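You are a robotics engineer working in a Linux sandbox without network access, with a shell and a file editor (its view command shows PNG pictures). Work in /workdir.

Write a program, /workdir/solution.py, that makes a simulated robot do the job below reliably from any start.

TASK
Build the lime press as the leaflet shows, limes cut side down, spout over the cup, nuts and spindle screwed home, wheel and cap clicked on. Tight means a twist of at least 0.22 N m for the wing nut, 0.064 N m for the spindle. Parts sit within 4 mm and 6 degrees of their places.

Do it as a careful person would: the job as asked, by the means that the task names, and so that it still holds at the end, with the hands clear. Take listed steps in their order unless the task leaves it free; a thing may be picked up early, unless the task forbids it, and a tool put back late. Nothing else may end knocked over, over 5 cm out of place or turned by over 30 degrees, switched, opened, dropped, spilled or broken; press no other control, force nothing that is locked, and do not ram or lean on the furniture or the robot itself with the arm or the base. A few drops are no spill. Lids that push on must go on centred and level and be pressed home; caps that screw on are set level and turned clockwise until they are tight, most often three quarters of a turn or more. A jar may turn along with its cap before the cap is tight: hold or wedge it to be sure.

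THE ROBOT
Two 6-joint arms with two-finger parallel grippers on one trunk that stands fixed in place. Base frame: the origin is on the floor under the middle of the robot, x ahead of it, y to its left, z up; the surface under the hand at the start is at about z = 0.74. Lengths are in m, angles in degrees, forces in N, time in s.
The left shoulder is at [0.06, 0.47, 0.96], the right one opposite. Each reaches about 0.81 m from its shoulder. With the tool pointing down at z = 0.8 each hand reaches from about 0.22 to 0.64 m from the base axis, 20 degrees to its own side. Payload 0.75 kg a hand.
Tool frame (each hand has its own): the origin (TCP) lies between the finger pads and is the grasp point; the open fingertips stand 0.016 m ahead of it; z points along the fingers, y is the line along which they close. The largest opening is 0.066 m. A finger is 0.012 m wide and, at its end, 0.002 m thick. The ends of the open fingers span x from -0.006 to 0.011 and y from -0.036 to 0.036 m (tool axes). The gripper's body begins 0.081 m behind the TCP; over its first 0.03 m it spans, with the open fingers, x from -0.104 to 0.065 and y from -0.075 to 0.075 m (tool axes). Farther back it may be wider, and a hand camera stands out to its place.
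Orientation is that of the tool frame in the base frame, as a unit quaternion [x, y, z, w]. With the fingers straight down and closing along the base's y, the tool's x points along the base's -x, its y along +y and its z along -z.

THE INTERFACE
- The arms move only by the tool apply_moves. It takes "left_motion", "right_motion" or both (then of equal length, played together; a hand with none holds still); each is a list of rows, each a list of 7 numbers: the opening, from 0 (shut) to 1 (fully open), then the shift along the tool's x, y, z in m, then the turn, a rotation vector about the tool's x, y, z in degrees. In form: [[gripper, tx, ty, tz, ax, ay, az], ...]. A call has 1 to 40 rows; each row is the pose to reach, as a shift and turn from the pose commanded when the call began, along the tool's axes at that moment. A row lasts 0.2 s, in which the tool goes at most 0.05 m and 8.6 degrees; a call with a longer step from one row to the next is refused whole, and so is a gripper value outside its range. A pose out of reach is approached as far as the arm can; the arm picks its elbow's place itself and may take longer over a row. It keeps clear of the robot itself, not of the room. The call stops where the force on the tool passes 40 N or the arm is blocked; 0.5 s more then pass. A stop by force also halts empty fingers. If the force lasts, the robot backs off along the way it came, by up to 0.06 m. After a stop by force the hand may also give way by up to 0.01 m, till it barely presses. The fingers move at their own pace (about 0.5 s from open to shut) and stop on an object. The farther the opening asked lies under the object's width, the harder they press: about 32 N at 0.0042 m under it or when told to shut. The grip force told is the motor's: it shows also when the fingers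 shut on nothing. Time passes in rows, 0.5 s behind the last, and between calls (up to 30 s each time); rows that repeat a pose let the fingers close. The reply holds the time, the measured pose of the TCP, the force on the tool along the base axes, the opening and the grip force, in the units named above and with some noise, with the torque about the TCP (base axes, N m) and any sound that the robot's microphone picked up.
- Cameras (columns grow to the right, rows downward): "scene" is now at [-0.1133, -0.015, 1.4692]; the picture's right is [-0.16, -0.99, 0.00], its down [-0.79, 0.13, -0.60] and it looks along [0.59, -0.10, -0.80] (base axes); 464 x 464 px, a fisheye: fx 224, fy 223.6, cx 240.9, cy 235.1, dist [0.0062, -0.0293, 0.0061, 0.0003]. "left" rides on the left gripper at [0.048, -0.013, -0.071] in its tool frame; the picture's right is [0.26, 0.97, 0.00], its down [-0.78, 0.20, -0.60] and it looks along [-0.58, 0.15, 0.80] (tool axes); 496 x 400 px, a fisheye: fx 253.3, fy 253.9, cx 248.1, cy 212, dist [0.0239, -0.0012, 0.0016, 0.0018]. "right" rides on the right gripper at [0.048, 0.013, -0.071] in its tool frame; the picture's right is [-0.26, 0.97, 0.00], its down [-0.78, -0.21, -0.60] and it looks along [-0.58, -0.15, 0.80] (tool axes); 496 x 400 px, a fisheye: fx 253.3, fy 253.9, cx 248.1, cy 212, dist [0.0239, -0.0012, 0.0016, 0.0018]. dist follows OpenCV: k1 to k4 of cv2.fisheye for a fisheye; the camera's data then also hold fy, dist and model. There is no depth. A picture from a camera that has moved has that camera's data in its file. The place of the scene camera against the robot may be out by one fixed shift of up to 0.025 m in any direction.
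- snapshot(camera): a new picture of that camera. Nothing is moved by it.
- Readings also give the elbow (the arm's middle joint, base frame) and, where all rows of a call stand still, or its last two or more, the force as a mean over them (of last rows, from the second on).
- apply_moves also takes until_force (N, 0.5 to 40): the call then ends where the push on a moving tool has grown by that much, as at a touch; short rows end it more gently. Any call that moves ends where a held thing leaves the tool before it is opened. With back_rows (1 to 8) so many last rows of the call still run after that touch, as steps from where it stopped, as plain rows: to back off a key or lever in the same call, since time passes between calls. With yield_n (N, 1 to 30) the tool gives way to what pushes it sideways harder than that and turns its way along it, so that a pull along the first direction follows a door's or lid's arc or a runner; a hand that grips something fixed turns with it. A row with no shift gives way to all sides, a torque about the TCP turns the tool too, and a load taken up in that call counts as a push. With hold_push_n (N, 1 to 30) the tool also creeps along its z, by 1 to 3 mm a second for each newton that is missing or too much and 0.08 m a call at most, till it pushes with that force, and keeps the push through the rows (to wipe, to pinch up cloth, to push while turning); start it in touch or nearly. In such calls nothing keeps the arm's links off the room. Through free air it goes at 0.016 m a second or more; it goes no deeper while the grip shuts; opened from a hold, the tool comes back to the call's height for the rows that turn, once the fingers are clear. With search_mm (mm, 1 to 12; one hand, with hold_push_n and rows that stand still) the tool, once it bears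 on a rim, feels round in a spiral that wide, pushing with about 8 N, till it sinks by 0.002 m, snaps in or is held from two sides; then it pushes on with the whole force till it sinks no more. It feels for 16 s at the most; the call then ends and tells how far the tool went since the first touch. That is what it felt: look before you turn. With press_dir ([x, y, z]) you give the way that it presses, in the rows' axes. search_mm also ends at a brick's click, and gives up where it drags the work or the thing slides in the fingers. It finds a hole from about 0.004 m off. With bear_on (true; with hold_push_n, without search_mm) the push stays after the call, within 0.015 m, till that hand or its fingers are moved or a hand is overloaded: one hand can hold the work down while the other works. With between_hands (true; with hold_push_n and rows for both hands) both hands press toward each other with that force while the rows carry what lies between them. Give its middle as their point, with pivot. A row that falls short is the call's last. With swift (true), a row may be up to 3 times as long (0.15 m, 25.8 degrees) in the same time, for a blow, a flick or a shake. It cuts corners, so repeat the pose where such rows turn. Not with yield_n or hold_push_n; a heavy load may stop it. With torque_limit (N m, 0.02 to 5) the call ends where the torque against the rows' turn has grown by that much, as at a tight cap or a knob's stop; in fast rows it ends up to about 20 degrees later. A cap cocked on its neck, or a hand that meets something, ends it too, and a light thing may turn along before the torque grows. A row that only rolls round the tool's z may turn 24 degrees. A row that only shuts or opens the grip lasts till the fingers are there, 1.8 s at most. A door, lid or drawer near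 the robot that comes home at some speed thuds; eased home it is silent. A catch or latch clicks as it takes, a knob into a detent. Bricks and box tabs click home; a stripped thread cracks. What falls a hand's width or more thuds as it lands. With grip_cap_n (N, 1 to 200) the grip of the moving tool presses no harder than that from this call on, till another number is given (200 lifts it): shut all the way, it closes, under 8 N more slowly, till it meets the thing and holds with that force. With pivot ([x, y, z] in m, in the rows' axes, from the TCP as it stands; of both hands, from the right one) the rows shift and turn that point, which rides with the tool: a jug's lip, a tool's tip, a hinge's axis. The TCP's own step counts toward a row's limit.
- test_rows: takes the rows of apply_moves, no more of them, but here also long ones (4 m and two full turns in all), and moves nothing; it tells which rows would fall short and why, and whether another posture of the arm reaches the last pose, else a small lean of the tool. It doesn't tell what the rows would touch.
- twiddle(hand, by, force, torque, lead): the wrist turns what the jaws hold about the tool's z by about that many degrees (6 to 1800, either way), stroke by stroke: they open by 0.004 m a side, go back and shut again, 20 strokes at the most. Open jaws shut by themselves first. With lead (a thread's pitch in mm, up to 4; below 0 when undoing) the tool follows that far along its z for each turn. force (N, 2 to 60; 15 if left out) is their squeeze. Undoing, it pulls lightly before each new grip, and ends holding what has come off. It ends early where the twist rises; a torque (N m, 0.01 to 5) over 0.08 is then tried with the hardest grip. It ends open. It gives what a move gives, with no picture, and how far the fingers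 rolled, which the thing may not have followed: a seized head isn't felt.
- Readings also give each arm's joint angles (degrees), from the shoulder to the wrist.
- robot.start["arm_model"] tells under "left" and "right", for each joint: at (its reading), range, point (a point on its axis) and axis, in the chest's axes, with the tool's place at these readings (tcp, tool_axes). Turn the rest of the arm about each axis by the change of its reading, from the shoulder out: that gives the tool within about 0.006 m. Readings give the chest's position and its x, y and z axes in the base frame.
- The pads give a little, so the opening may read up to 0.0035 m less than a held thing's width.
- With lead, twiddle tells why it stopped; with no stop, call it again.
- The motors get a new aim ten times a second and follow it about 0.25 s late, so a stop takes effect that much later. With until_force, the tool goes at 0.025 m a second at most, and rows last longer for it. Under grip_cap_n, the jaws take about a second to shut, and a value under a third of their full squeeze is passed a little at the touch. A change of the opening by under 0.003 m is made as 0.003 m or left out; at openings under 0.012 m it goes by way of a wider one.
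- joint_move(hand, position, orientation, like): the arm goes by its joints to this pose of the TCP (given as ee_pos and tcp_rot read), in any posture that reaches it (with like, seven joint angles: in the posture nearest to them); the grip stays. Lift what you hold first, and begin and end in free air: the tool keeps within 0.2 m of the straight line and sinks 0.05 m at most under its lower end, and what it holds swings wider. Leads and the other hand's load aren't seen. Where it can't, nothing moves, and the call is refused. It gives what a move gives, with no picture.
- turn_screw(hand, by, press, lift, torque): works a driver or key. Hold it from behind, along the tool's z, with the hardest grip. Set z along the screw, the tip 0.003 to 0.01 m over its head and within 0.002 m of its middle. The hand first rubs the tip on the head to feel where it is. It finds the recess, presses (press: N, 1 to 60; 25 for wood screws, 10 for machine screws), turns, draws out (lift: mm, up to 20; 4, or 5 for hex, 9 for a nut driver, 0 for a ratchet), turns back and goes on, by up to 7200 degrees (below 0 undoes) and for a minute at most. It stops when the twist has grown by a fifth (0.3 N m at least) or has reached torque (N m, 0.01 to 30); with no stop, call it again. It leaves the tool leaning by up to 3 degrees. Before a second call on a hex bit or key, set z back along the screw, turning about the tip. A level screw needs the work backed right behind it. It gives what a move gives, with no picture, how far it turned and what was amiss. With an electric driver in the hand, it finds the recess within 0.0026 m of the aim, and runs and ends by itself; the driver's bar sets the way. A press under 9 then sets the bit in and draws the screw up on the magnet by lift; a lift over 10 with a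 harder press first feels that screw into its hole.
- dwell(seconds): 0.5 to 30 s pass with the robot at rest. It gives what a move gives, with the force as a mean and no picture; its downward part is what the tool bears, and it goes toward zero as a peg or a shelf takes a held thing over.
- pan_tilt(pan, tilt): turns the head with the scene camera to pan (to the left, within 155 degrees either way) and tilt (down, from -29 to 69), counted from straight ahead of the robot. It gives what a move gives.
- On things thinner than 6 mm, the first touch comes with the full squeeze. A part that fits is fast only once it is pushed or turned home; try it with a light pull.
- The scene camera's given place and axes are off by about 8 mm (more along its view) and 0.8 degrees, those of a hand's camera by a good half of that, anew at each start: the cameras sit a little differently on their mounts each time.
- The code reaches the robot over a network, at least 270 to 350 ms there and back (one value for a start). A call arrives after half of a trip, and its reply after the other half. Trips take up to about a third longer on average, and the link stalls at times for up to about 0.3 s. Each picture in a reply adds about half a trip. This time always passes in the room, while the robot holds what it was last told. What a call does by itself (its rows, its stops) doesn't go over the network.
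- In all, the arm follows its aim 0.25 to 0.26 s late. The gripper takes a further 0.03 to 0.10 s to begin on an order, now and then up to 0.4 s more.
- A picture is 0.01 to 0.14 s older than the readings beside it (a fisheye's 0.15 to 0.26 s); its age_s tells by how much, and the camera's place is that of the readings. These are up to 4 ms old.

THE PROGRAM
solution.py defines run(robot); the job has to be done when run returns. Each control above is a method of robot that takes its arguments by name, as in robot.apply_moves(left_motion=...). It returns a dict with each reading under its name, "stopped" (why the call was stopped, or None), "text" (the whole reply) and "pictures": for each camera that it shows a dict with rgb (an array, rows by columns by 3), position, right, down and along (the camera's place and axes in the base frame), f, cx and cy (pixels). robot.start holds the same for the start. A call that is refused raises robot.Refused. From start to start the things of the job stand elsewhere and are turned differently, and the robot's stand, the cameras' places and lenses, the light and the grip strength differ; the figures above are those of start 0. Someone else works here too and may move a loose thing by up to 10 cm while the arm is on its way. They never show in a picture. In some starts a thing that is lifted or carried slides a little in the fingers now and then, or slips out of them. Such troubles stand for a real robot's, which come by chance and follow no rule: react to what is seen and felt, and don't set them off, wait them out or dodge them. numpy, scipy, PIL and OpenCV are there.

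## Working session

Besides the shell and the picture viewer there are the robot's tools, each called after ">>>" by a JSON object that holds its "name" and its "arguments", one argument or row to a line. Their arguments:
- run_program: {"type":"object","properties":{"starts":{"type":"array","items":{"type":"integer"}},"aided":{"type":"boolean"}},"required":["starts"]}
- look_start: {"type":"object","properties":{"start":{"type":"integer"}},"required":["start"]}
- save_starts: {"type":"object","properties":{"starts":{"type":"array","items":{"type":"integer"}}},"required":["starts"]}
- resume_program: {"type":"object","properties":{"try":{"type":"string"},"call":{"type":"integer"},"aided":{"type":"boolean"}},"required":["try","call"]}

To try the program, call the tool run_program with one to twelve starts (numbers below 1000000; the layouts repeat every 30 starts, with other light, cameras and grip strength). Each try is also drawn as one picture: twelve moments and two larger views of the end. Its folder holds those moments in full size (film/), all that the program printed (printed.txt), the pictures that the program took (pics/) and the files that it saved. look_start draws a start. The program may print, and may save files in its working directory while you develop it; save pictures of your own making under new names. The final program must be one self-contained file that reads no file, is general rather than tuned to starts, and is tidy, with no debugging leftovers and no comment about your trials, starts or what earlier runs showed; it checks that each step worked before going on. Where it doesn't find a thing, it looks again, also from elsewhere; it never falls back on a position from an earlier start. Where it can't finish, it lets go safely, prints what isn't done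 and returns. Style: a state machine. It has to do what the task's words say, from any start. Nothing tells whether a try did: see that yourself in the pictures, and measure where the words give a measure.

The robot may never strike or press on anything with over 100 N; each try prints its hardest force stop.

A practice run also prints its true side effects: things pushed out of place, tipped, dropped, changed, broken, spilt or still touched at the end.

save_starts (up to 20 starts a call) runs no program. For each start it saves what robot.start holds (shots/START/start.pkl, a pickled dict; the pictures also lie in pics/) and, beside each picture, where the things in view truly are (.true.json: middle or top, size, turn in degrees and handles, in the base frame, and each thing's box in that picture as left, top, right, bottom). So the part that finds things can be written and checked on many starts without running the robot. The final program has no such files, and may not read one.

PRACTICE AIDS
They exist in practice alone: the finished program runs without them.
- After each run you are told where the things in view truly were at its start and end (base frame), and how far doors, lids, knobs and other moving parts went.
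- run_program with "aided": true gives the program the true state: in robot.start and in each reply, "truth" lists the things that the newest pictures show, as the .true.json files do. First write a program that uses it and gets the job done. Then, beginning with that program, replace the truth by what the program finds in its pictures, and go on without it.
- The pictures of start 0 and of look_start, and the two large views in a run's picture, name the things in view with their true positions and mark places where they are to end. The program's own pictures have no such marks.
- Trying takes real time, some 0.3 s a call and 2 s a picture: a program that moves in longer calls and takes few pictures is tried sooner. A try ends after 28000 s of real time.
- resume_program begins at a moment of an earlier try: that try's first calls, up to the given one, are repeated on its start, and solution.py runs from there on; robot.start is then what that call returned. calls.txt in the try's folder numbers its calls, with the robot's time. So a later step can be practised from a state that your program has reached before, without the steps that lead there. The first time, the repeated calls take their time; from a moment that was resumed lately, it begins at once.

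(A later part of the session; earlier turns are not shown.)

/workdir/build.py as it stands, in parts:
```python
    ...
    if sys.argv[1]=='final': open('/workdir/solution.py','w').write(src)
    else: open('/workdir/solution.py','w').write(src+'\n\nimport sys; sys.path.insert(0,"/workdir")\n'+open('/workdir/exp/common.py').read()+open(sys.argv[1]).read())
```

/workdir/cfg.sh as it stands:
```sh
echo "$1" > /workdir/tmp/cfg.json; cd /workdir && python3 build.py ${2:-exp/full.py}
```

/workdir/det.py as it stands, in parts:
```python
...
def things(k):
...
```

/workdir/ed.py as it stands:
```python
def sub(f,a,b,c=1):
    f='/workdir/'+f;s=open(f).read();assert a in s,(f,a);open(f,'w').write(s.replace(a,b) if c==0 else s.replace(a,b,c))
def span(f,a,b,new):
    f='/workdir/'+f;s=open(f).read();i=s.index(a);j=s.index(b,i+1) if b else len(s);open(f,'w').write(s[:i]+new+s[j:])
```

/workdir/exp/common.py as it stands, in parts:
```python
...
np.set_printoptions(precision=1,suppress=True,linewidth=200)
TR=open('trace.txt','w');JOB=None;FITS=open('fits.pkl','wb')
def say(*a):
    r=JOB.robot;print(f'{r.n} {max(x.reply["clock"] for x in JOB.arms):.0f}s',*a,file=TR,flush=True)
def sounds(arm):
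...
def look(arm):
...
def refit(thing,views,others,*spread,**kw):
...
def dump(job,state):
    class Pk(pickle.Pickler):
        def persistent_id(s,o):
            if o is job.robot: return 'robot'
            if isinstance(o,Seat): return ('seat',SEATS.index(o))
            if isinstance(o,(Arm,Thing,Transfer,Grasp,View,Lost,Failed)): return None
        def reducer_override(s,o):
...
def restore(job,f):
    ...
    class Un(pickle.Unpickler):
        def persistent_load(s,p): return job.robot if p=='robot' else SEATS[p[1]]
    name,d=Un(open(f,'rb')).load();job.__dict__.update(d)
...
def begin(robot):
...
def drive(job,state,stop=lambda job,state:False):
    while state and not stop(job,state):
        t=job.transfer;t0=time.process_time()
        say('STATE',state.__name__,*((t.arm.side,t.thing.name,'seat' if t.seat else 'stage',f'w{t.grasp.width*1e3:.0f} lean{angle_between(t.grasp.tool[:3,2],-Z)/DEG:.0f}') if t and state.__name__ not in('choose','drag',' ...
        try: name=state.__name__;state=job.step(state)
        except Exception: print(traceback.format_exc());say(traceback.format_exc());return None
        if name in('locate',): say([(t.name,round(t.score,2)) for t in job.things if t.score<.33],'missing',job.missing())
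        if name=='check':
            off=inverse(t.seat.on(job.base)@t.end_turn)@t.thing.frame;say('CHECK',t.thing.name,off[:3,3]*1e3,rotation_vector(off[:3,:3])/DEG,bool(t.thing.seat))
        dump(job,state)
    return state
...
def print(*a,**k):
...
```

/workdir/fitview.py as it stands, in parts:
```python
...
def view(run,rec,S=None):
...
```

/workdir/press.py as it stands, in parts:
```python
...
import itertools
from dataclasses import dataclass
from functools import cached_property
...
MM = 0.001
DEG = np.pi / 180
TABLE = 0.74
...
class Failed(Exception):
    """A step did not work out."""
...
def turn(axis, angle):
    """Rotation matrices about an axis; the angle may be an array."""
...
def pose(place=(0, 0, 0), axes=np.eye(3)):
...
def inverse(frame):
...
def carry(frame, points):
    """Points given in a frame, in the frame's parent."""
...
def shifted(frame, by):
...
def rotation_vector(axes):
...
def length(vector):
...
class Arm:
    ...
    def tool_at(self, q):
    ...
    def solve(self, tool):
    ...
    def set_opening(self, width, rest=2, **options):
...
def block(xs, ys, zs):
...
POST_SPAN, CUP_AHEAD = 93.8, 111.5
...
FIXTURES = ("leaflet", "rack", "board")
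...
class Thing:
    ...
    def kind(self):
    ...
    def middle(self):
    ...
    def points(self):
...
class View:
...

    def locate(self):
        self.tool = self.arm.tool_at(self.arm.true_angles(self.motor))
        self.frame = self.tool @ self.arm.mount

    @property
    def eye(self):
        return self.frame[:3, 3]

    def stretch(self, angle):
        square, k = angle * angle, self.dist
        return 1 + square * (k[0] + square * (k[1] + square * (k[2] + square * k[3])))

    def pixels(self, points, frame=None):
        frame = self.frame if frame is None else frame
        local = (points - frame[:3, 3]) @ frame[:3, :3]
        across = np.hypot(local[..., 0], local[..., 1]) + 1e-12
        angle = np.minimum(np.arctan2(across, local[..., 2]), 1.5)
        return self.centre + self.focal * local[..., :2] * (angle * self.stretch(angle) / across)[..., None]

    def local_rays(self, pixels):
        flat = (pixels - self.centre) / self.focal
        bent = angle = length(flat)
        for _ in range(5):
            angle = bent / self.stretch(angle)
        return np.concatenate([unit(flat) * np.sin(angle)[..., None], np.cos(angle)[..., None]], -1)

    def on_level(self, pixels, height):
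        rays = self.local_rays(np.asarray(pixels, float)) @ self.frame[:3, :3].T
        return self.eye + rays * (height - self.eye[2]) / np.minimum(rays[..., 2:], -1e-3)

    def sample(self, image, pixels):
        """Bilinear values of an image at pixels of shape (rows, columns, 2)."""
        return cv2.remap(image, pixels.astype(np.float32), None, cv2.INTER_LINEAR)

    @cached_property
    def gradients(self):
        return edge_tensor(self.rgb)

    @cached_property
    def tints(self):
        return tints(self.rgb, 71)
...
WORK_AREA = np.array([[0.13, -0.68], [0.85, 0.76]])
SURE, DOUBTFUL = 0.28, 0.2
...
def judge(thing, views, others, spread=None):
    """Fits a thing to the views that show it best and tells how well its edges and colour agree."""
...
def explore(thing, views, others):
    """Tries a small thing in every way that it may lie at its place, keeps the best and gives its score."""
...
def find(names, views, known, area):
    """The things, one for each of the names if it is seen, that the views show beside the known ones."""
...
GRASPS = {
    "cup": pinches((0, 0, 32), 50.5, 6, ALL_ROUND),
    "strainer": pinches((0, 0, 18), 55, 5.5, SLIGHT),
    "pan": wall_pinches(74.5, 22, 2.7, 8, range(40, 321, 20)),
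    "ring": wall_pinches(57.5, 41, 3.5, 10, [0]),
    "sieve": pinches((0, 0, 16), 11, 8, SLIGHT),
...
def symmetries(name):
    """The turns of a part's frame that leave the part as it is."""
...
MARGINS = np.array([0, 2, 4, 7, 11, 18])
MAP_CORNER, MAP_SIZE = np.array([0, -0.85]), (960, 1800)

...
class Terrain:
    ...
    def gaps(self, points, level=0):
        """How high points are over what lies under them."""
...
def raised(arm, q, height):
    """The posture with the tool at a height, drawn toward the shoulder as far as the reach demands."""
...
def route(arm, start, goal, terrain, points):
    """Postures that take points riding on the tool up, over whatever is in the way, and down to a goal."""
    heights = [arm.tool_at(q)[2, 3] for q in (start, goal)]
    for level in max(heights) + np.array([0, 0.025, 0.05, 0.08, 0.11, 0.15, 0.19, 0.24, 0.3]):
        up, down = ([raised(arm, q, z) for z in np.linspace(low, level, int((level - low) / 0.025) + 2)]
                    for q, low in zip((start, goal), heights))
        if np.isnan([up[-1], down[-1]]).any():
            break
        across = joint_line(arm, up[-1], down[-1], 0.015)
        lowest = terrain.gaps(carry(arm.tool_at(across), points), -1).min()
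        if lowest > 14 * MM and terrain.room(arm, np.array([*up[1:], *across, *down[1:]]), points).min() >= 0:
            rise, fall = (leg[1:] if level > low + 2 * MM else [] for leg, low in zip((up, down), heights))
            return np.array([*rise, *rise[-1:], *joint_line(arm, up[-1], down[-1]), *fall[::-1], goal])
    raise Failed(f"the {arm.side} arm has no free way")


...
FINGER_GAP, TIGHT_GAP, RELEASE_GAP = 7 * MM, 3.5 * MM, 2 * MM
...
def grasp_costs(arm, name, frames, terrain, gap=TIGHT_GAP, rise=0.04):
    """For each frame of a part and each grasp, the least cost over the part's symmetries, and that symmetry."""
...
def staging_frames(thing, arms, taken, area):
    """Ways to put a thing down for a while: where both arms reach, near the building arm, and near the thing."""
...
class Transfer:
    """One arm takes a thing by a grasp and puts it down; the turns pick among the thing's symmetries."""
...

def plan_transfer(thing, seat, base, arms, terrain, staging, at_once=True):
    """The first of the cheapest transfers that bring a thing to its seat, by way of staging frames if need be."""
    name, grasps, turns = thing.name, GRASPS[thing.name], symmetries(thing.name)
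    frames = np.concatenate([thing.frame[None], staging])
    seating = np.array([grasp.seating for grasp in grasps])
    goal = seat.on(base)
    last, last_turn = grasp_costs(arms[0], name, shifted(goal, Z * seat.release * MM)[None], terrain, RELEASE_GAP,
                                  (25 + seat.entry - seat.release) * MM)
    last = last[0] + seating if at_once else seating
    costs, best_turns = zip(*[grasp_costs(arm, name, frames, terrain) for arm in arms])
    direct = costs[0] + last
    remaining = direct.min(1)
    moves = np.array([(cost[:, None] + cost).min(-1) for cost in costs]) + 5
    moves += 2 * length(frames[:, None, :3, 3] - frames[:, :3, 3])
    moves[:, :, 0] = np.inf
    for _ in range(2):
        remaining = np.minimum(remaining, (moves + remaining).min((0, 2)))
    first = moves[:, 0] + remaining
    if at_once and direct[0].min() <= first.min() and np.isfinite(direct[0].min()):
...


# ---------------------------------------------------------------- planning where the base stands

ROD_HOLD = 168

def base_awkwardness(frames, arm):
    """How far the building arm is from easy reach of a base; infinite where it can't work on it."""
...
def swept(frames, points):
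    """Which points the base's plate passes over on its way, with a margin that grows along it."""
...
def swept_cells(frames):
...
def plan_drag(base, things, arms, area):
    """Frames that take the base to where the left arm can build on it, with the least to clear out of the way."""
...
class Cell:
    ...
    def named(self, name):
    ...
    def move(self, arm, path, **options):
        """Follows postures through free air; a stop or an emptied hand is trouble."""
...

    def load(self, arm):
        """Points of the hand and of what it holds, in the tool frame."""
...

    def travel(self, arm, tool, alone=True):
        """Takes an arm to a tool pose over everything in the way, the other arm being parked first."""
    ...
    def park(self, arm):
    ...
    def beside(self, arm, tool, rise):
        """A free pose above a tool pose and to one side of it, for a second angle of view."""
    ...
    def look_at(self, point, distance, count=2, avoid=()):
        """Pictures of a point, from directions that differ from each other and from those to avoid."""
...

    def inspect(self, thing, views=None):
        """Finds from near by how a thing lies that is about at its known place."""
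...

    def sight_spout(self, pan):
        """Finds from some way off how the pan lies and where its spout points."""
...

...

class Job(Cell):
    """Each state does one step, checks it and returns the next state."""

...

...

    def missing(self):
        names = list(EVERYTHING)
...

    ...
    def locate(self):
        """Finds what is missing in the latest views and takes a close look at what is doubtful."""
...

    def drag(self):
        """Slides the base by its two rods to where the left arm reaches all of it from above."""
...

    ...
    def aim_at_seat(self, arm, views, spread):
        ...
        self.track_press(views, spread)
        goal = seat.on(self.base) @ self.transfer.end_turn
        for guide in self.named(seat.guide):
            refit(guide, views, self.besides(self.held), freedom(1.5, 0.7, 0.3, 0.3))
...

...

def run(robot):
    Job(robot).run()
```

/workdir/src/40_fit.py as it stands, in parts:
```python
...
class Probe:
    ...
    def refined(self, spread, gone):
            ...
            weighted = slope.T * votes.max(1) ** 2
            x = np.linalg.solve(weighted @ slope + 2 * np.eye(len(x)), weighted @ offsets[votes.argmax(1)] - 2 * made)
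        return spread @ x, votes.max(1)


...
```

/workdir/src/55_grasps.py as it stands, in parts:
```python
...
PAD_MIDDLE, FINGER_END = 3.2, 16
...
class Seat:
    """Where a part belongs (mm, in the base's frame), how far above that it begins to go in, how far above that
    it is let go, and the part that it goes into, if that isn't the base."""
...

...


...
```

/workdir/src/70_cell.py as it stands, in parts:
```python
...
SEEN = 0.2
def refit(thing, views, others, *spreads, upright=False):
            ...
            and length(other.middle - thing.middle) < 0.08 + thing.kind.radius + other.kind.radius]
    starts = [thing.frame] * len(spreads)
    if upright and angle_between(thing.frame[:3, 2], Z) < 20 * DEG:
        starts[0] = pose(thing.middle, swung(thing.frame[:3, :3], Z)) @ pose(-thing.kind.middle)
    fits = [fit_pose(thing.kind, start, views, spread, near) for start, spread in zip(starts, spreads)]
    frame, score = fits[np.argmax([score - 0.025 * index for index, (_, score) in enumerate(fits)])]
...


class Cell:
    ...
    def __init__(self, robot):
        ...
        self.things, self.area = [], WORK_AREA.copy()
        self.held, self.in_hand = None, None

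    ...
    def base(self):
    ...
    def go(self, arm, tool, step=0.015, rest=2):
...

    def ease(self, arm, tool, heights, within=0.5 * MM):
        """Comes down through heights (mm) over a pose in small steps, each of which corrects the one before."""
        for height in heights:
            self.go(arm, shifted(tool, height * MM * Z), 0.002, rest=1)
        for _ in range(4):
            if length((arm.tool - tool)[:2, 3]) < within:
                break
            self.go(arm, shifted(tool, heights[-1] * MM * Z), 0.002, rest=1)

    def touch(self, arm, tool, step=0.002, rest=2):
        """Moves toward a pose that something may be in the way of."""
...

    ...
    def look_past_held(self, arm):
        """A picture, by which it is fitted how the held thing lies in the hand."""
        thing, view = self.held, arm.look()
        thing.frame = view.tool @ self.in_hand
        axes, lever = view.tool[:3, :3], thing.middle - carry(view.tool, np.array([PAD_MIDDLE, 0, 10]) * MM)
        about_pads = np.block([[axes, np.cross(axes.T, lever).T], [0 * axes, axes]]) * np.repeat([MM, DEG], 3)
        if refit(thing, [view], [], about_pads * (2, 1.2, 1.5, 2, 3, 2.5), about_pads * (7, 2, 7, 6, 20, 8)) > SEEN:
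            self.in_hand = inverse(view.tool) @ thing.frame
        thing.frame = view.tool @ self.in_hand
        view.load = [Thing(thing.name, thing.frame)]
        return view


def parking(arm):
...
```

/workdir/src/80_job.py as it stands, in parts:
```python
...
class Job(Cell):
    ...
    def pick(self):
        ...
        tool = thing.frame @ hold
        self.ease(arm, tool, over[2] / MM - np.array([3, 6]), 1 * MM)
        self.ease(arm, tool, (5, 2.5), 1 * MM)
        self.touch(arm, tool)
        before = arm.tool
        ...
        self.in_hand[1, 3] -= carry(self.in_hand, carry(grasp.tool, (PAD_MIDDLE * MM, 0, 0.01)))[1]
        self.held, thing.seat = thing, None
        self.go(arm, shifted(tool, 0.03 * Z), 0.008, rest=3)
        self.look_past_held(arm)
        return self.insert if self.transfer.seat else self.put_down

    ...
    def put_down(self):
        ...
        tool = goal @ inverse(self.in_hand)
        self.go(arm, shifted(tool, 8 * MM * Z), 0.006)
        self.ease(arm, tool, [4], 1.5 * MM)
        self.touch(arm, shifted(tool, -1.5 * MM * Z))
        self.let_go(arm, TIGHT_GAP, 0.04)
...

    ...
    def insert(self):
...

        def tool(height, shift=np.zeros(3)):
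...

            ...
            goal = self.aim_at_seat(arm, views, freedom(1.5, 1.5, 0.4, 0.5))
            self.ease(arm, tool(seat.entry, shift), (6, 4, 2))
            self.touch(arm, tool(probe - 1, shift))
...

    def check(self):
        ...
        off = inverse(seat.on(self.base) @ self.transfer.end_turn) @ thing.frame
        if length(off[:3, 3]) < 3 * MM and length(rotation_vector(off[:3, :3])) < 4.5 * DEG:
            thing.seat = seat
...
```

>>> {"name": "resume_program", "arguments": {
  "try": "020_start0",
  "call": 133
}}

```text
start 0: the program ran to its end; ended at 607 s after 177 calls; force stops 0; side effects: none; picture: runs/022_start0/film.png
truly, at the start (base frame, m): screw press base middle [0.397, 0.083, 0.837], turned -88.0 degrees; juice cup middle [0.22, -0.076, 0.76], turned 32.0 degrees; pip strainer middle [0.262, 0.252, 0.751], turned -103.0 degrees; juice pan middle [0.433, 0.302, 0.754], turned -85.0 degrees; slotted press ring middle [0.464, 0.468, 0.765], turned 86.0 degrees; brass sieve middle [0.311, 0.543, 0.752], turned -69.0 degrees; lime half middle [0.226, 0.108, 0.753], turned 24.0 degrees; lime half middle [0.223, -0.21, 0.761], turned 65.0 degrees; lime half middle [0.446, -0.39, 0.753], turned 23.0 degrees; press plate middle [0.237, 0.391, 0.759], turned -97.0 degrees; crossbar middle [0.365, -0.211, 0.75], turned -90.0 degrees; brass sleeve middle [0.54, 0.011, 0.765], turned 100.0 degrees; washer middle [0.447, -0.22, 0.757], turned -90.0 degrees; brass sleeve middle [0.316, -0.175, 0.765], turned 30.0 degrees; washer middle [0.447, -0.26, 0.757], turned -90.0 degrees; wing nut middle [0.369, -0.455, 0.748], turned -150.0 degrees
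truly, at the end (base frame, m): screw press base middle [0.426, 0.213, 0.837], turned -123.0 degrees; juice cup middle [0.368, 0.251, 0.774], turned -6.0 degrees; pip strainer middle [0.369, 0.252, 0.794], turned -91.0 degrees; juice pan middle [0.448, 0.199, 0.82], turned -124.0 degrees; slotted press ring middle [0.458, 0.193, 0.841], turned 6.0 degrees; brass sieve middle [0.46, 0.192, 0.828], turned -162.0 degrees; lime half middle [0.432, 0.211, 0.833], turned 26.0 degrees; lime half middle [0.223, -0.21, 0.761], turned 65.0 degrees; lime half middle [0.446, -0.39, 0.753], turned 23.0 degrees; press plate middle [0.237, 0.391, 0.759], turned -97.0 degrees; crossbar middle [0.365, -0.211, 0.75], turned -90.0 degrees; washer middle [0.447, -0.22, 0.757], turned -90.0 degrees; brass sleeve middle [0.316, -0.175, 0.765], turned 30.0 degrees; wing nut middle [0.369, -0.455, 0.748], turned -150.0 degrees; spindle middle [0.646, -0.313, 0.753], turned -89.0 degrees; hand wheel middle [0.229, -0.385, 0.748], turned 62.0 degrees
choose: no hand can bring the lime to its place
clock 606.4 calls 310 cpu 20
```

```bash
cd /workdir; python3 tr.py 022
```

```text
137 left pan seat w3 lean0. |149 insert.. |162 check CHECK pan [ 0.5 -1. -0.3] [-0. 0.1 -0.3] True
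167 left ring seat w4 lean0. |183 insert.. |198 check CHECK ring [-1. -1. 0.1] [-0.1 -0.1 0. ] True
202 left sieve seat w11 lean0. |217 insert.. |231 check CHECK sieve [ 0.2 1.5 -0.9] [-0.1 0.3 0. ] True
235 left lime seat w44 lean25. |251 insert. |262 check CHECK lime [-1.7 0. 2.7] [-1.2 3.5 0. ] False
266 left lime seat w44 lean25. |279 insert... |306 check CHECK lime [-3.4 0.9 -3.7] [0.2 0.1 0. ] False PRINT choose: no hand can bring the lime to its place PRINT clock 606.4 calls 310 cpu 20
```

```bash
cd /workdir && ls -la --time-style=full-iso runs/022_start0/ck* runs/022_start0/*.txt runs/022_start0/film.png runs/022_start0/s0.pkl | awk '{print $7,$9}' | sort; ls -la --time-style=full-iso runs/022_start0/pics/*.png | awk '{print $7,$9}' | sort | head -8; python3 tr.py 022 235 310
```

```text
00:00:00.000000000 runs/022_start0/calls.txt
00:00:00.000000000 runs/022_start0/film.png
04:05:56.940431555 runs/022_start0/s0.pkl
04:06:09.821257223 runs/022_start0/ck_137.pkl
04:06:24.685256555 runs/022_start0/ck_149.pkl
04:06:49.762923034 runs/022_start0/ck_162.pkl
04:06:59.687505457 runs/022_start0/ck_167.pkl
04:07:19.529602975 runs/022_start0/ck_183.pkl
04:07:47.795478474 runs/022_start0/ck_198.pkl
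04:07:52.939965012 runs/022_start0/ck_202.pkl
04:08:11.333454667 runs/022_start0/ck_217.pkl
04:08:39.159698338 runs/022_start0/ck_231.pkl
04:08:44.121250293 runs/022_start0/ck_235.pkl
04:09:02.225399237 runs/022_start0/ck_251.pkl
04:09:21.868353474 runs/022_start0/ck_262.pkl
04:09:27.037248366 runs/022_start0/ck_266.pkl
04:09:42.181247686 runs/022_start0/ck_279.pkl
04:10:39.753245101 runs/022_start0/ck_306.pkl
04:10:46.114802106 runs/022_start0/ck_310.pkl
04:10:46.114802106 runs/022_start0/printed.txt
04:10:46.114802106 runs/022_start0/trace.txt
00:00:00.000000000 runs/022_start0/pics/162_left.png
00:00:00.000000000 runs/022_start0/pics/164_left.png
00:00:00.000000000 runs/022_start0/pics/166_left.png
00:00:00.000000000 runs/022_start0/pics/169_left.png
00:00:00.000000000 runs/022_start0/pics/171_left.png
00:00:00.000000000 runs/022_start0/pics/179_left.png
00:00:00.000000000 runs/022_start0/pics/182_left.png
00:00:00.000000000 runs/022_start0/pics/184_left.png
235 485s fit base [233, 235] 0.56 [ 0.3 -0.1 0.6] [0.1 0.1 0.1] 0.2s
235 485s fit sieve [233, 235] 0.61 [-0.3 1.5 0.9] [0.1 0.3 0. ] 0.2s
235 485s CHECK sieve [ 0.2 1.5 -0.9] [-0.1 0.3 0. ] True
235 485s STATE choose
235 485s STATE pick left lime seat w44 lean25
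236 491s l 14 [253.5 130.9 803.9] err [ 2. -0.5 -1.2] [ 0.2 -0.1 -0.1] F [ 2.2 -1.9 3.4] op66.0
237 491s fit lime [237] 0.56 [ 0.4 -0.8 -0.4] [-1. -1.3 -0.5] 0.1s
238 494s l 3 [236. 105.9 788.9] err [ 0.3 0.4 -0.6] [ 0.1 -0.3 0. ] F [-3.6 7.2 1.6] op58.1
239 494s fit lime [237, 239] 0.58 [ 0.3 0. -0.7] [-0. -0. -0.] 0.1s
240 496s l 2 [235.6 105.8 787.5] err [-0.5 0.8 0.6] [ 0. 0.2 -0.2] F [ 4.3 -5.8 -4.3] op58.1
241 497s l 2 [235.6 105.8 784.5] err [0.5 0.9 0. ] [-0. 0. -0.1] F [0. 0.2 2.5] op58.1
242 499s l 1 [235.6 105.8 784.5] err [-0.4 -0. -0.2] [-0. 0.2 -0. ] F [-2. 4.9 1.8] op58.1
243 502s l 11 [235.6 105.8 762.9] err [ 0.7 -0.1 1.5] [-0.2 0.2 -0.1] F [-1.8 2.7 3.4] op58.1
244 503s l 1 [235.6 105.8 760.4] err [-2.1 -1.4 0.2] [ 0.1 -0.4 0.1] F [-1.7 2.5 2. ] op58.1
245 504s l 2 [235.6 105.8 760.4] err [-0.5 -0.9 -0.7] [-0. -0.1 0.1] F [ 5.2 -8.2 -4.1] op58.1
246 506s l 1 [235.6 105.8 760.4] err [ 1.2 -0.7 0.2] [0.1 0.1 0. ] F [ 6.2 -9.6 -4.9] op58.1
247 507s l 1 [235.6 105.8 760.4] err [ 0.5 -0.5 0.4] [ 0. -0.1 0. ] F [-2.5 5.6 2.1] op58.1
248 508s l 2 TOUCH [235.6 105.8 757.9] err [ 0.5 -0.5 0. ] [ 0. -0.1 0.1] F [-4.5 7.5 3.3] op58.1
249 510s l open 0.0 -> 40.1 sq31 moved [-1.7 -0. -0.2]
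250 512s l 4 [235.6 105.8 787.9] err [-0.2 0.2 -1.3] [ 0. -0.4 -0.1] F [ 4.3 -7. -5. ] op40.1
251 512s fit HELD lime [251] 0.35 [ 0. -0.3 -0.3] [ 0.2 -0. 0.1] 0.1s
251 512s STATE insert left lime seat w44 lean25
252 519s l 22 [464.2 194.4 868.4] err [-1.9 2.5 1.5] [ 0.1 0.1 -0.1] F [ 1.2 -0.9 1. ] op40.1
253 519s fit HELD lime [253] 0.42 [-1.8 0.5 1.1] [-2.8 7. -1.3] 0.1s
253 519s fit base [253] 0.54 [-0.4 0.2 -0.4] [0.1 0.1 0.1] 0.1s
253 519s fit ring [253] 0.57 [-0. -0.5 -0.6] [ 0. -0.1 0. ] 0.1s
254 522s l 4 [444.6 207.8 852.2] err [-0.5 0.6 1.1] [ 0. 0.3 -0.1] F [11.6 -6.1 -1.9] op40.1
255 522s fit HELD lime [255] 0.43 [ 0.5 -0.3 -0. ] [-0.2 -0.3 -0.1] 0.1s
255 522s fit base [253, 255] 0.57 [-0. -0.2 0.2] [-0.1 0. -0. ] 0.1s
255 522s fit ring [253, 255] 0.56 [0.3 0.2 0.1] [-0.1 -0.4 -0. ] 0.1s
256 524s l 2 [445.1 207.8 848.8] err [1.2 0.1 1.2] [-0.1 0. 0. ] F [ 4. -2.2 3.1] op40.1
257 525s l 1 [445.1 207.8 846.8] err [ 0.8 0.2 -0.2] [-0. 0.1 0. ] F [-6.6 4.3 -0.5] op40.1
258 527s l 2 [445.1 207.8 844.8] err [-1. 0.3 0.6] [-0. -0.1 0. ] F [-5.5 3.4 1.1] op40.1
259 528s l 1 [445.1 207.8 844.8] err [ 0.2 -0.3 0.6] [0.1 0.1 0. ] F [10.2 -5.9 -3.5] op40.1
260 530s l 2 TOUCH [445.1 207.8 840.8] err [ 1.2 -0.4 0.7] [ 0.1 0.6 -0.1] F [-7.8 4.6 1.4] op40.1
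261 531s l open 48.0 -> 47.9 sq0 moved [-0.3 -0. 0.1]
262 533s l 3 [443.9 207.9 866.4] err [-0.8 0.2 -2.3] [ 0. -0.2 -0.3] F [ 0.3 0.4 -4. ] op47.9
262 533s STATE check left lime seat w44 lean25
263 534s l open 66.0 -> 66.0 sq0 moved [ 0.5 -0.1 -2.2]
265 538s l 7 [465.2 194.1 875.5] err [ 0.3 -2.1 -1.1] [0. 0. 0.] F [ 2.3 -1.2 3.5] op66.0
266 538s fit base [264, 266] 0.60 [0.1 0.1 0.1] [-0. -0.1 -0. ] 0.2s
266 538s fit lime [264, 266] 0.55 [ 1.7 0.2 -2.2] [1.2 3.5 0.2] 0.2s
266 538s CHECK lime [-1.7 0. 2.7] [-1.2 3.5 0. ] False
266 538s STATE choose
266 538s STATE pick left lime seat w44 lean25
267 542s l 8 [427.2 218.8 887.3] err [-0.6 -0.4 -0.5] [ 0.1 0. -0. ] F [ 3.1 -0.4 2.5] op66.0
268 542s fit lime [268] 0.45 [-1.7 0.5 1.9] [-2.1 1.7 -1. ] 0.1s
269 545s l 2 [446.3 207.3 872.3] err [-0.3 -0.6 -0.5] [-0.1 -0. 0.3] F [-11.9 7.1 0.4] op51.0
270 545s fit lime [268, 270] 0.50 [ 2.4 -1. -1.9] [ 0.7 -5. 0.5] 0.1s
271 547s l 2 [444.5 206.6 870.1] err [-0.4 0.5 0.7] [-0. 0.3 -0.1] F [13.6 -9. -1.1] op51.0
272 548s l 2 [444.5 206.6 867.1] err [ 0.1 0.3 -0.7] [-0.1 -0. -0.2] F [12.3 -7.9 -0.4] op51.0
273 552s l 12 [444.5 206.6 845.5] err [ 1.4 -0.5 0.3] [ 0. -0.1 -0.1] F [ 2.3 -1.8 2.8] op51.0
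274 553s l 2 [444.5 206.6 843. ] err [ 0.9 -0.4 1.1] [0. 0.1 0.1] F [-10.3 7.1 0.9] op51.0
275 554s l 1 [444.5 206.6 843. ] err [ 0.5 -0.4 0.6] [0.1 0. 0.1] F [-10. 6.7 -0.5] op51.0
276 556s l 2 TOUCH [444.5 206.6 840.5] err [-0.7 0.2 -0.5] [-0.1 -0.4 0.1] F [-1.7 1. 1.3] op51.0
277 557s l open 0.0 -> 39.1 sq32 moved [-0.6 0.3 0.3]
278 560s l 4 [444.5 206.6 870.5] err [-0.4 0.6 0.3] [-0.1 0.1 -0. ] F [ 1.5 0.1 -4.4] op39.1
279 560s fit HELD lime [279] 0.43 [-3.6 0.4 4.8] [-0.6 8.8 -0.3] 0.1s
279 560s STATE insert left lime seat w44 lean25
280 564s l 10 [464.1 193.8 875.6] err [-0.6 -0.5 -0.2] [ 0.3 -0.1 0.4] F [ 1.7 -1.2 3.7] op39.1
281 564s fit HELD lime [281] 0.38 [-1.7 0.1 0.5] [-0.6 6.4 -0.2] 0.1s
281 564s fit base [281] 0.57 [ 0. 0. -0.] [0.1 0. 0.1] 0.1s
281 564s fit ring [281] 0.58 [ 0.2 -0.2 0. ] [0. 0.1 0. ] 0.1s
282 567s l 5 [442. 209.2 858.1] err [ 0.8 -0.6 1.6] [0.1 0.2 0. ] F [ 7.3 -5.5 -2.6] op39.1
283 567s fit HELD lime [283] 0.40 [ 0. -0. -0.5] [0. 0.2 0. ] 0.1s
283 567s fit base [281, 283] 0.61 [ 0. -0.2 0.1] [-0.1 0. -0. ] 0.1s
283 567s fit ring [281, 283] 0.58 [ 0. 0.2 -0. ] [-0.1 -0.1 -0. ] 0.1s
284 569s l 2 [441.9 209.3 854.6] err [ 0.6 -0.2 0.6] [0.1 0. 0. ] F [ 5. -3.8 0.8] op39.1
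285 570s l 1 [441.9 209.3 852.6] err [ 0.6 -0.4 -0.3] [0.1 0.1 0. ] F [-8.1 5.1 0.3] op39.1
286 571s l 2 [441.9 209.3 850.6] err [ 0.1 -0.4 -0.6] [0.1 0. 0.1] F [-5.8 3.3 0.6] op39.1
287 573s l 3 TOUCH [441.9 209.3 846.6] err [ 0.2 0.5 -1.8] [-0.1 0.1 -0. ] F [ 1.4 -1.6 3. ] op39.1
288 575s l 2 [441.9 209.3 857.6] err [ 0.5 0.6 -0.1] [-0. 0.1 -0. ] F [ 0.2 -1. -6.7] op39.1
289 575s fit HELD lime [289] 0.40 [-3.4 -0.3 0.5] [ 0.9 9.2 -0. ] 0.1s
289 575s fit base [281, 289] 0.60 [-0.1 -0. 0. ] [-0. -0.1 -0. ] 0.1s
289 575s fit ring [281, 289] 0.59 [ 0. 0. -0.1] [0.1 0.2 0. ] 0.1s
290 577s l 3 [437.3 212.3 855.3] err [ 0.5 -0.1 -1.5] [-0. 0.2 0.1] F [10.3 -5.6 -1.4] op39.1
291 579s l 2 [437.3 212.3 853.3] err [0.6 0. 0.3] [-0.2 0.3 0.2] F [-3.1 2.4 3.2] op38.8
292 580s l 1 [437.3 212.3 851.3] err [-0.8 -0.2 0. ] [-0. -0.2 0. ] F [ 3.8 -1.5 4.1] op38.8
293 581s l 1 [437.3 212.3 851.3] err [-0.1 -0.1 0.1] [-0. 0. -0.] F [ 2.7 -0.8 0.3] op38.8
294 583s l 2 TOUCH [437.3 212.3 847.3] err [-1.1 -0.3 -2.5] [ 0.1 -0.4 -0.1] F [ 2.8 -2. 6.2] op38.8
295 584s l 2 [437.4 212.4 858.3] err [-0.8 -0.1 0.5] [ 0.2 -0.1 -0. ] F [-0.1 0.4 -5. ] op38.8
296 584s fit HELD lime [296] 0.39 [-2. 0.6 1.7] [-1. 7.7 -0. ] 0.1s
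296 584s fit base [281, 296] 0.61 [ 0.1 -0. 0.1] [-0. 0.1 0. ] 0.1s
296 584s fit ring [281, 296] 0.41 [-0.2 -0. -0.3] [ 0.1 0.4 -0. ] 0.1s
297 587s l 3 [433. 214.6 856.1] err [-2.4 -0.4 -3. ] [ 0. -0.4 0. ] F [ 8.5 -5.6 -1.3] op38.8
298 588s l 3 [433. 214.6 854.1] err [-3. -0.2 -3.5] [ 0.1 -0.8 0.2] F [ 2.9 -2.6 7.3] op38.8
299 590s l 4 [433. 214.6 852.1] err [-2.2 0. -3.8] [-0.2 -0.6 0. ] F [ 3.1 -2.7 8.2] op38.8
300 592s l 3 [433. 214.6 852.1] err [-2. -0.1 -3.3] [ 0.1 -0.6 0.1] F [ 0.4 -2.1 9.1] op38.8
301 593s l 2 [433. 214.6 852.1] err [-1.8 -0. -2.9] [ 0.1 -0.5 0.1] F [ 1.4 -1.2 9.3] op38.8
302 595s l 2 [433. 214.6 852.1] err [-1.9 0.1 -2. ] [ 0.1 -0.5 0.1] F [ 4.9 -2.4 11.6] op38.4
303 596s l 2 [433. 214.6 852.1] err [1.2 1.1 2.3] [-0.2 0.5 0. ] F [-1.9 0.8 8.5] op38.4
304 598s l 2 TOUCH [432.9 214.6 848.1] err [ 0.1 1. -0.4] [-0.2 0.3 0.1] F [ 1.9 -0.5 11.5] op38.4
305 600s l open 48.0 -> 44.2 sq0 moved [-1.5 -0.4 0. ]
306 602s l 3 [434.4 214.4 874.6] err [ 3. -0.6 2.9] [-0.1 0.7 -0.1] F [-1. -0.3 -4.7] op48.3
306 602s STATE check left lime seat w44 lean25
307 603s l open 66.0 -> 64.3 sq0 moved [-1.7 -0. -1.8]
309 606s l 7 [454. 201.1 878.3] err [3.8 2. 4.9] [-0.2 0.6 -0.2] F [ 1.7 -0.7 4. ] op66.0
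310 606s fit base [308, 310] 0.65 [ 0.1 0.1 -0.2] [ 0. -0.2 0.1] 0.1s
310 606s fit lime [308, 310] 0.45 [3.8 0.9 3.3] [-0.2 0.1 0. ] 0.1s
310 606s CHECK lime [-3.4 0.9 -3.7] [0.2 0.1 0. ] False
310 606s STATE choose
310 606s PRINT choose: no hand can bring the lime to its place
310 606s PRINT clock 606.4 calls 310 cpu 20
```

```bash
cd /workdir && python3 - <<'E'
from ed import *
sub('src/40_fit.py',"""            x = np.linalg.solve(weighted @ slope + 2 * np.eye(len(x)), weighted @ offsets[votes.argmax(1)] - 2 * made)""",
"""            doubt = 2 + 0.08 * (votes.max(1) ** 2).sum()
            x = np.linalg.solve(weighted @ slope + doubt * np.eye(len(x)),
                                weighted @ offsets[votes.argmax(1)] - doubt * made)""")
f='src/70_cell.py'
sub(f,"    starts = [thing.frame] * len(spreads)\n","""    starts = [thing.frame] * len(spreads)
    if thing.name == "lime":
        spreads = [spread * [1, 1, 1, 0.02, 0.02, 0.02] for spread in spreads]
""")
span(f,'        thing, view = self.held, arm.look()','        view.load','''        thing, view = self.held, arm.look()
        thing.frame = view.tool @ self.gripped
        axes, lever = view.tool[:3, :3], thing.middle - carry(view.tool, np.array([PAD_MIDDLE, 0, 10]) * MM)
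        about_pads = np.block([[axes, np.cross(axes.T, lever).T], [0 * axes, axes]]) * np.repeat([MM, DEG], 3)
        if refit(thing, [view], [], about_pads * (2.5, 1.2, 1.5, 2, 3, 2.5), about_pads * (7, 2, 7, 6, 20, 8)) > SEEN:
            self.in_hand = inverse(view.tool) @ thing.frame
            slide = self.in_hand @ inverse(self.gripped)
            if length(slide[:3, 3]) > 3.5 * MM or length(rotation_vector(slide[:3, :3])) > 5 * DEG:
                self.gripped = self.in_hand
        thing.frame = view.tool @ self.in_hand
''')
sub(f,"self.held, self.in_hand = None, None","self.held, self.in_hand, self.gripped = None, None, None")
span(f,"        for _ in range(4):\n            if length((arm.tool - tool)","    def touch",'''        for _ in range(4):
            if length((arm.tool - tool)[:2, 3]) < within:
                break
            self.go(arm, shifted(tool, heights[-1] * MM * Z), step, rest=1)

''')
sub(f,"def ease(self, arm, tool, heights, within=0.5 * MM):","def ease(self, arm, tool, heights, within, step=0.002):")
sub(f,"self.go(arm, shifted(tool, height * MM * Z), 0.002, rest=1)","self.go(arm, shifted(tool, height * MM * Z), step, rest=1)")
f='src/80_job.py'
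sub(f,"""        self.ease(arm, tool, over[2] / MM - np.array([3, 6]), 1 * MM)
        self.ease(arm, tool, (5, 2.5), 1 * MM)
""","""        self.ease(arm, tool, [over[2] / MM - 4], gap - 2.5 * MM, 0.004)
        self.ease(arm, tool, [4], 1.3 * MM, 0.004)
""")
sub(f,"""        self.held, thing.seat = thing, None
        self.go(arm, shifted(tool, 0.03 * Z), 0.008, rest=3)
        self.look_past_held(arm)
""","""        self.held, self.gripped, thing.seat = thing, self.in_hand, None
        self.go(arm, shifted(tool, 0.03 * Z), 0.008, rest=0)
""")
sub(f,"self.ease(arm, tool(seat.entry, shift), (6, 4, 2))","self.ease(arm, tool(seat.entry, shift), (5.5, 2.5), seat.play * 0.55 * MM)")
sub(f,"self.ease(arm, tool, [4], 1.5 * MM)\n        self.touch(arm, shifted(tool, -1.5","self.ease(arm, tool, [4], 3 * MM)\n        self.touch(arm, shifted(tool, -1.5")
sub(f,"        self.go(arm, shifted(tool, 8 * MM * Z), 0.006)\n        self.ease(arm, tool, [4], 3 * MM)\n","        self.ease(arm, tool, [6], 3 * MM, 0.005)\n")
sub(f,"if length(off[:3, 3]) < 3 * MM and length(rotation_vector(off[:3, :3])) < 4.5 * DEG:","""slack = np.array([1, 1, 0.5 if thing.name == "lime" else 1])
        if length(off[:3, 3] * slack) < 3 * MM and length(rotation_vector(off[:3, :3])) < 4.5 * DEG:""")
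span('src/55_grasps.py','    """Where a part belongs',None,'''    """Where a part belongs (mm, in the base's frame), how far above that it begins to go in, its play there, how
    far above its place it is let go, and the part that it goes into, if that isn't the base."""
    name: str
    place: tuple
    entry: float
    play: float
    release: float = 0
    guide: str = None

    def on(self, base):
        return base.frame @ pose(np.array(self.place) * MM)


POSTS = (-POST_SPAN, POST_SPAN)
SEATS = [Seat("cup", (CUP_AHEAD, 0, 15), 4, 1.5), Seat("strainer", (CUP_AHEAD, 0, 44), 11, 2, guide="cup"),
         Seat("pan", (0, 0, 66), 6, 1.2), Seat("ring", (0, 0, 76), 7, 1.6, guide="pan"),
         Seat("sieve", (0, 0, 76), 50, 1.8, guide="ring"),
         *[Seat("lime", turn(Z, yaw * DEG) @ (30, 0, 80), 3, 2, 2, "ring") for yaw in (0, 120, 240)],
         Seat("plate", (0, 0, 105.6), 20.4, 1.8, guide="ring"),
         *[Seat("sleeve", (0, y, 112), 83, 0.8) for y in POSTS], Seat("crossbar", (0, 0, 162), 33, 0.9),
         *[Seat("washer", (0, y, 178), 17, 0.8, 2) for y in POSTS],
         *[Seat("nut", (0, y, 181), 14, 0.8, 10) for y in POSTS],
         Seat("spindle", (0, 0, 140), 42, 1.2, 36, "crossbar"), Seat("wheel", (0, 0, 201), 27, 0.8, guide="spindle"),
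         Seat("cap", (0, 0, 217), 11, 0.8, guide="spindle")]
''')
sub('exp/common.py',"""{max(x.reply["clock"] for x in JOB.arms):.0f}s',""","""{max(x.reply["clock"] for x in JOB.arms):.0f}s/{time.time()-T0:.0f}',""")
sub('exp/common.py',"TR=open(","T0=time.time();TR=open(")
E
grep -n "entry\|release" src/60_plan.py; bash cfg.sh '{"resume":["022",235],"state":"choose","until":"nut"}'
```

```text
202:    last, last_turn = grasp_costs(arms[0], name, shifted(goal, Z * seat.release * MM)[None], terrain, RELEASE_GAP,
203:                                  (25 + seat.entry - seat.release) * MM)
```

```bash
cd /workdir && python3 - <<'E'
from ed import *
f='src/60_plan.py'
sub(f,"""        lowest = terrain.gaps(carry(arm.tool_at(across), points), -1).min()
""","""        swept_points = carry(arm.tool_at(across), points)
        lowest = terrain.gaps(swept_points, -1).min()
        if len(across) > 5:
            lowest = min(lowest, swept_points[..., 2].min() - TABLE - TALLEST_LOOSE)
""")
sub(f,"MAP_CORNER, MAP_SIZE =","TALLEST_LOOSE = 0.045\nMAP_CORNER, MAP_SIZE =")
sub(f,"def plan_transfer(thing, seat, base, arms, terrain, staging, at_once=True):","def plan_transfer(thing, seat, base, arms, terrain, staging, mishaps, at_once=True):")
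sub(f,"    direct = costs[0] + last\n","""    for arm, cost in zip(arms, costs):
        cost += [3 * mishaps[arm, grasp] for grasp in grasps]
    direct = costs[0] + last
""")
sub(f,"""

# ---------------------------------------------------------------- planning where the base stands""",'''

def plan_put_down(transfer, terrain, frames):
    """The transfer that sets a thing, held as it is, on the handiest of some frames."""
    arm, name = transfer.arm, transfer.thing.name
    costs, turns = (table[:, GRASPS[name].index(transfer.grasp)] for table in grasp_costs(arm, name, frames, terrain))
    best = (costs + 10 * length(frames[:, :3, 3] - arm.tool[:3, 3])).argmin()
    if not np.isfinite(costs[best]):
        raise Failed(f"there is no place to put the {name} down")
    return Transfer(arm, transfer.thing, transfer.grasp, transfer.start_turn, frames[best] @ symmetries(name)[turns[best]])


# ---------------------------------------------------------------- planning where the base stands''')
f='src/70_cell.py'
sub(f,"    def load(self, arm):",'''    def lift(self, arm, least, step=0.01, rest=0):
        """Draws the hand up until it and its load are above whatever lies under them."""
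        gap = self.terrain().gaps(carry(arm.tool, self.load(arm)), 1).min()
        low, rise = arm.tool[2, 3], np.clip(0.008 - gap, least, 0.11)
        heights = np.linspace(low, low + rise, int(rise / step) + 2)[1:]
        self.move(arm, [raised(arm, arm.q, height) for height in heights], rest=rest)

    def load(self, arm):''')
f='src/80_job.py'
span(f,"class Job(Cell)","    def missing",'''MOST_TROUBLES, MOST_TRIES = 30, 5


class Job(Cell):
    """Each state does one step, checks it and returns the next state."""

    def __init__(self, robot):
        super().__init__(robot)
        self.views, self.leads, self.transfer, self.way = [], [], None, None
        self.troubles, self.tries, self.mishaps, self.doubts = 0, Counter(), Counter(), []

    def run(self):
        state = self.survey
        while state:
            state = self.step(state)

    def step(self, state):
        try:
            return state()
        except (Failed, self.robot.Refused) as trouble:
            print(f"{state.__name__}: {trouble}")
            self.troubles += 1
            if isinstance(trouble, Lost):
                self.forget(trouble.thing)
            elif self.transfer:
                self.mishaps[self.transfer.arm, self.transfer.grasp] += 1
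            return self.recover if self.troubles < MOST_TROUBLES + 4 else self.report

    def recover(self):
        """Gets the hands clear after trouble and puts down what is still held."""
        for arm in self.arms:
            if arm.grip == 0 and not self.held:
                arm.set_opening(arm.opening + 2 * TIGHT_GAP)
            if arm.tool[2, 3] < TABLE + 0.26:
                self.lift(arm, 0.03)
        if not self.held:
            return self.choose
        terrain = self.terrain()
        staging = staging_frames(self.held, self.arms, terrain.maps[0] > 0, self.area)
        self.transfer = plan_put_down(self.transfer, terrain, staging)
        return self.put_down

    def forget(self, thing):
        """Notes where to look for a thing that is gone: at its place, around there, and all over the table."""
        self.things.remove(thing)
        spot = np.array([*thing.middle[:2], TABLE])
        self.leads = [[spot, spot], spot + AROUND, self.all_over()]

    def all_over(self):
        (x0, y0), (_, y1) = self.area
        return [np.array([x, y, TABLE]) for y in np.linspace(y0 + 0.05, y1 - 0.1, 6) for x in (x0 + 0.07, x0 + 0.28)]

    def search(self):
        """Takes new pictures of the next places where missing things may be."""
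        self.views = []
        for spot in self.leads.pop(0):
            self.views += self.look_at(spot, 0.22, 1, [view.frame[:3, 2] for view in self.views[-1:]])
        return self.locate

''')
sub(f,"HOPS = ","AROUND = np.array([(1, 0, 0), (0, 1, 0), (-0.6, 0, 0), (0, -1, 0)]) * 0.13\nHOPS = ")
span(f,"    def locate","    def drag",'''    def locate(self):
        """Finds what is missing in the latest views and takes a close look at what is doubtful."""
        area = np.array([[self.area[0, 0] - 0.03, WORK_AREA[0, 1]], WORK_AREA[1]])
        found = find(self.missing(), self.views, self.things, area) if self.views else []
        first = not self.things
        self.things += found
        if first and found:
            sideways = np.concatenate([thing.points[:, 1] for thing in found])
            self.area = np.array([[self.area[0, 0], sideways.min()], [0.76, sideways.max() + 0.17]])
            self.leads = [self.all_over()]
        for thing in found:
            if thing.score < 0.3 and thing.name not in (*FIXTURES, "base") and not self.inspect(thing):
                self.things.remove(thing)
        for thing in self.things:
            if thing.seat and "base" in [thing.name for thing in found]:
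                thing.frame = thing.seat.on(self.base)
        return self.choose

    def choose(self):
        """Decides on the next step."""
        self.transfer = None
        seat = next((seat for seat in SEATS if not any(thing.seat is seat for thing in self.things)), None)
        if seat is None or self.troubles > MOST_TROUBLES or self.tries[seat] >= MOST_TRIES:
            return self.finish
        if self.leads and set(self.missing()) - set(FIXTURES):
            return self.search
        loose = [thing for thing in self.named(seat.name) if not thing.seat]
        if not loose or not self.named("base"):
            self.tries[seat] += 2
            self.leads = [self.all_over()]
            return self.search
        if seat is SEATS[0] and not np.isfinite(base_awkwardness(self.base.frame, self.arms[0])):
            if self.way is None:
                self.way = plan_drag(self.base, self.things, self.arms, self.area)
            in_the_way = [thing for thing in self.things
                          if thing.name not in (*FIXTURES, "base") and swept(self.way, thing.points).any()]
            if not in_the_way:
                return self.drag
            return self.plan(in_the_way[0], next(seat for seat in SEATS if seat.name == in_the_way[0].name), False)
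        return self.plan(min(loose, key=lambda thing: length(thing.middle - seat.on(self.base)[:3, 3])), seat, True)

    def plan(self, thing, seat, at_once):
        if thing.name == "pan":
            self.sight_spout(thing)
        terrain = self.terrain(thing)
        taken = (terrain.maps[0] > 0) | (not at_once and swept_cells(self.way))
        staging = staging_frames(thing, self.arms, taken, self.area)
        self.transfer = plan_transfer(thing, seat, self.base, self.arms, terrain, staging, self.mishaps, at_once)
        return self.pick

''')
sub(f,"        self.go(arm, shifted(tool, 0.03 * Z), 0.008, rest=0)\n","        self.lift(arm, 0.025, 0.008)\n")
span(f,"        slack = ","def run(robot)",'''        miss = length(off[:3, 3] * [1, 1, 0.5 if thing.name == "lime" else 1]) / (3 * MM)
        miss = max(miss, length(rotation_vector(off[:3, :3])) / (4.5 * DEG))
        if miss < 1 or miss < 2 and self.tries[seat] > 2:
            thing.seat = seat
            self.doubts += [f"the {thing.name} may sit a little off its place"] * bool(miss >= 1)
        return self.choose

    def finish(self):
        for arm in self.arms:
            self.park(arm)
        return self.report

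    def report(self):
        undone = [seat.name for seat in SEATS if not any(thing.seat is seat for thing in self.things)]
        print(*([f"not done: {', '.join(undone)}"] if undone else ["the press is built"]), *self.doubts, sep="; ")


''')
sub(f,"        goal = seat.on(self.base) @ self.transfer.end_turn\n        self.travel(arm, self.beside(arm, tool(","        self.tries[seat] += 1\n        goal = seat.on(self.base) @ self.transfer.end_turn\n        self.travel(arm, self.beside(arm, tool(")
span('src/70_cell.py',"    def inspect","    def sight_spout",'''    def inspect(self, thing):
        """Finds from near by how a thing lies that is about at its known place; tells whether it is there."""
        views = self.look_at(thing.middle, 0.13 + thing.kind.radius)
        if views:
            thing.score = judge(thing, views, self.things)
        if views and thing.score < SURE and thing.kind.radius < 0.05:
            thing.score = explore(thing, views, self.things)
        return thing.score > SURE

''')
sub('src/00_head.py',"from dataclasses","from collections import Counter\nfrom dataclasses")
sub('exp/common.py',"            if isinstance(o,(Arm,","            if isinstance(o,Grasp): return next(('grasp',k,g.index(o)) for k,g in GRASPS.items() if o in g)\n            if isinstance(o,(Arm,")
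sub('exp/common.py',"if p=='robot' else SEATS[p[1]]","if p=='robot' else SEATS[p[1]] if p[0]=='seat' else GRASPS[p[1]][p[2]]")
sub('exp/common.py',"if name=='check':","if name=='check' and state.__name__=='choose':")
open('/workdir/exp/full.py','w').write('''def run(robot):
    job,state,cfg=begin(robot)
    def stop(job,state):
        return state.__name__==cfg.get('at','insert') and job.transfer.thing.name==cfg.get('until') or job.troubles>cfg.get('troubles',99)
    drive(job,state,stop)
    print('clock',job.arms[0].reply['clock'],'calls',job.robot.n,'cpu',round(time.process_time()),'real',round(time.time()-T0))
''')
E
head -12 src/00_head.py; bash cfg.sh '{"resume":["022",235],"state":"choose","until":"nut","troubles":4}'; python3 -m pyflakes press.py 2>&1 | head
```

```text
"""Builds the lime screw press with two arms and their hand cameras."""
import itertools
from collections import Counter
from dataclasses import dataclass
from functools import cached_property

import cv2
import numpy as np
from scipy.optimize import linear_sum_assignment
from scipy.spatial.transform import Rotation

MM = 0.001
python3.13: No module named pyflakes
```

>>> {"name": "resume_program", "arguments": {
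  "try": "022_start0",
  "call": 235
}}

```text
start 0: the program crashed; ended at 486 s after 0 calls; force stops 0; side effects: none; picture: runs/023_start0/film.png
truly, at the start (base frame, m): screw press base middle [0.397, 0.083, 0.837], turned -88.0 degrees; juice cup middle [0.22, -0.076, 0.76], turned 32.0 degrees; pip strainer middle [0.262, 0.252, 0.751], turned -103.0 degrees; juice pan middle [0.433, 0.302, 0.754], turned -85.0 degrees; slotted press ring middle [0.464, 0.468, 0.765], turned 86.0 degrees; brass sieve middle [0.311, 0.543, 0.752], turned -69.0 degrees; lime half middle [0.226, 0.108, 0.753], turned 24.0 degrees; lime half middle [0.223, -0.21, 0.761], turned 65.0 degrees; lime half middle [0.446, -0.39, 0.753], turned 23.0 degrees; press plate middle [0.237, 0.391, 0.759], turned -97.0 degrees; crossbar middle [0.365, -0.211, 0.75], turned -90.0 degrees; brass sleeve middle [0.54, 0.011, 0.765], turned 100.0 degrees; washer middle [0.447, -0.22, 0.757], turned -90.0 degrees; brass sleeve middle [0.316, -0.175, 0.765], turned 30.0 degrees; washer middle [0.447, -0.26, 0.757], turned -90.0 degrees; wing nut middle [0.369, -0.455, 0.748], turned -150.0 degrees
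truly, at the end (base frame, m): screw press base middle [0.426, 0.213, 0.837], turned -123.0 degrees; juice cup middle [0.368, 0.251, 0.774], turned -6.0 degrees; pip strainer middle [0.369, 0.252, 0.794], turned -91.0 degrees; juice pan middle [0.449, 0.199, 0.82], turned -123.0 degrees; slotted press ring middle [0.463, 0.191, 0.841], turned 3.0 degrees; brass sieve middle [0.462, 0.191, 0.828], turned -162.0 degrees; lime half middle [0.226, 0.108, 0.753], turned 24.0 degrees; lime half middle [0.223, -0.21, 0.761], turned 65.0 degrees; lime half middle [0.446, -0.39, 0.753], turned 23.0 degrees; press plate middle [0.237, 0.391, 0.759], turned -97.0 degrees; crossbar middle [0.365, -0.211, 0.75], turned -90.0 degrees; brass sleeve middle [0.54, 0.011, 0.765], turned 100.0 degrees; washer middle [0.447, -0.22, 0.757], turned -90.0 degrees; brass sleeve middle [0.316, -0.175, 0.765], turned 30.0 degrees; washer middle [0.447, -0.26, 0.757], turned -90.0 degrees; wing nut middle [0.369, -0.455, 0.748], turned -150.0 degrees
Traceback (most recent call last):
  File "solution.py", line 2103, in run
    job,state,cfg=begin(robot)
                  ~~~~~^^^^^^^
  File "solution.py", line 2083, in begin
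    now=robot.start;robot.start=s0;JOB=Job(robot);robot.start=now;robot.n=n
                                       ~~~^^^^^^^
  File "solution.py", line 1737, in __init__
    super().__init__(robot)
    ~~~~~~~~~~~~~~~~^^^^^^^
  File "solution.py", line 1554, in __init__
    self.arms = [Arm(robot, "left"), Arm(robot, "right")]
                                     ~~~^^^^^^^^^^^^^^^^
  File "solution.py", line 194, in __init__
    picture = robot.start["pictures"][side]
              ~~~~~~~~~~~~~~~~~~~~~~~^^^^^^
KeyError: 'right'
```

```bash
cd /workdir; ls -la --time-style=full-iso runs/023_start0/s0.pkl; python3 tr.py 023
```

```text
-rw-r--r-- 1 agent agent 3288 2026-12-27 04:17:19.056066586 +0000 runs/023_start0/s0.pkl
```

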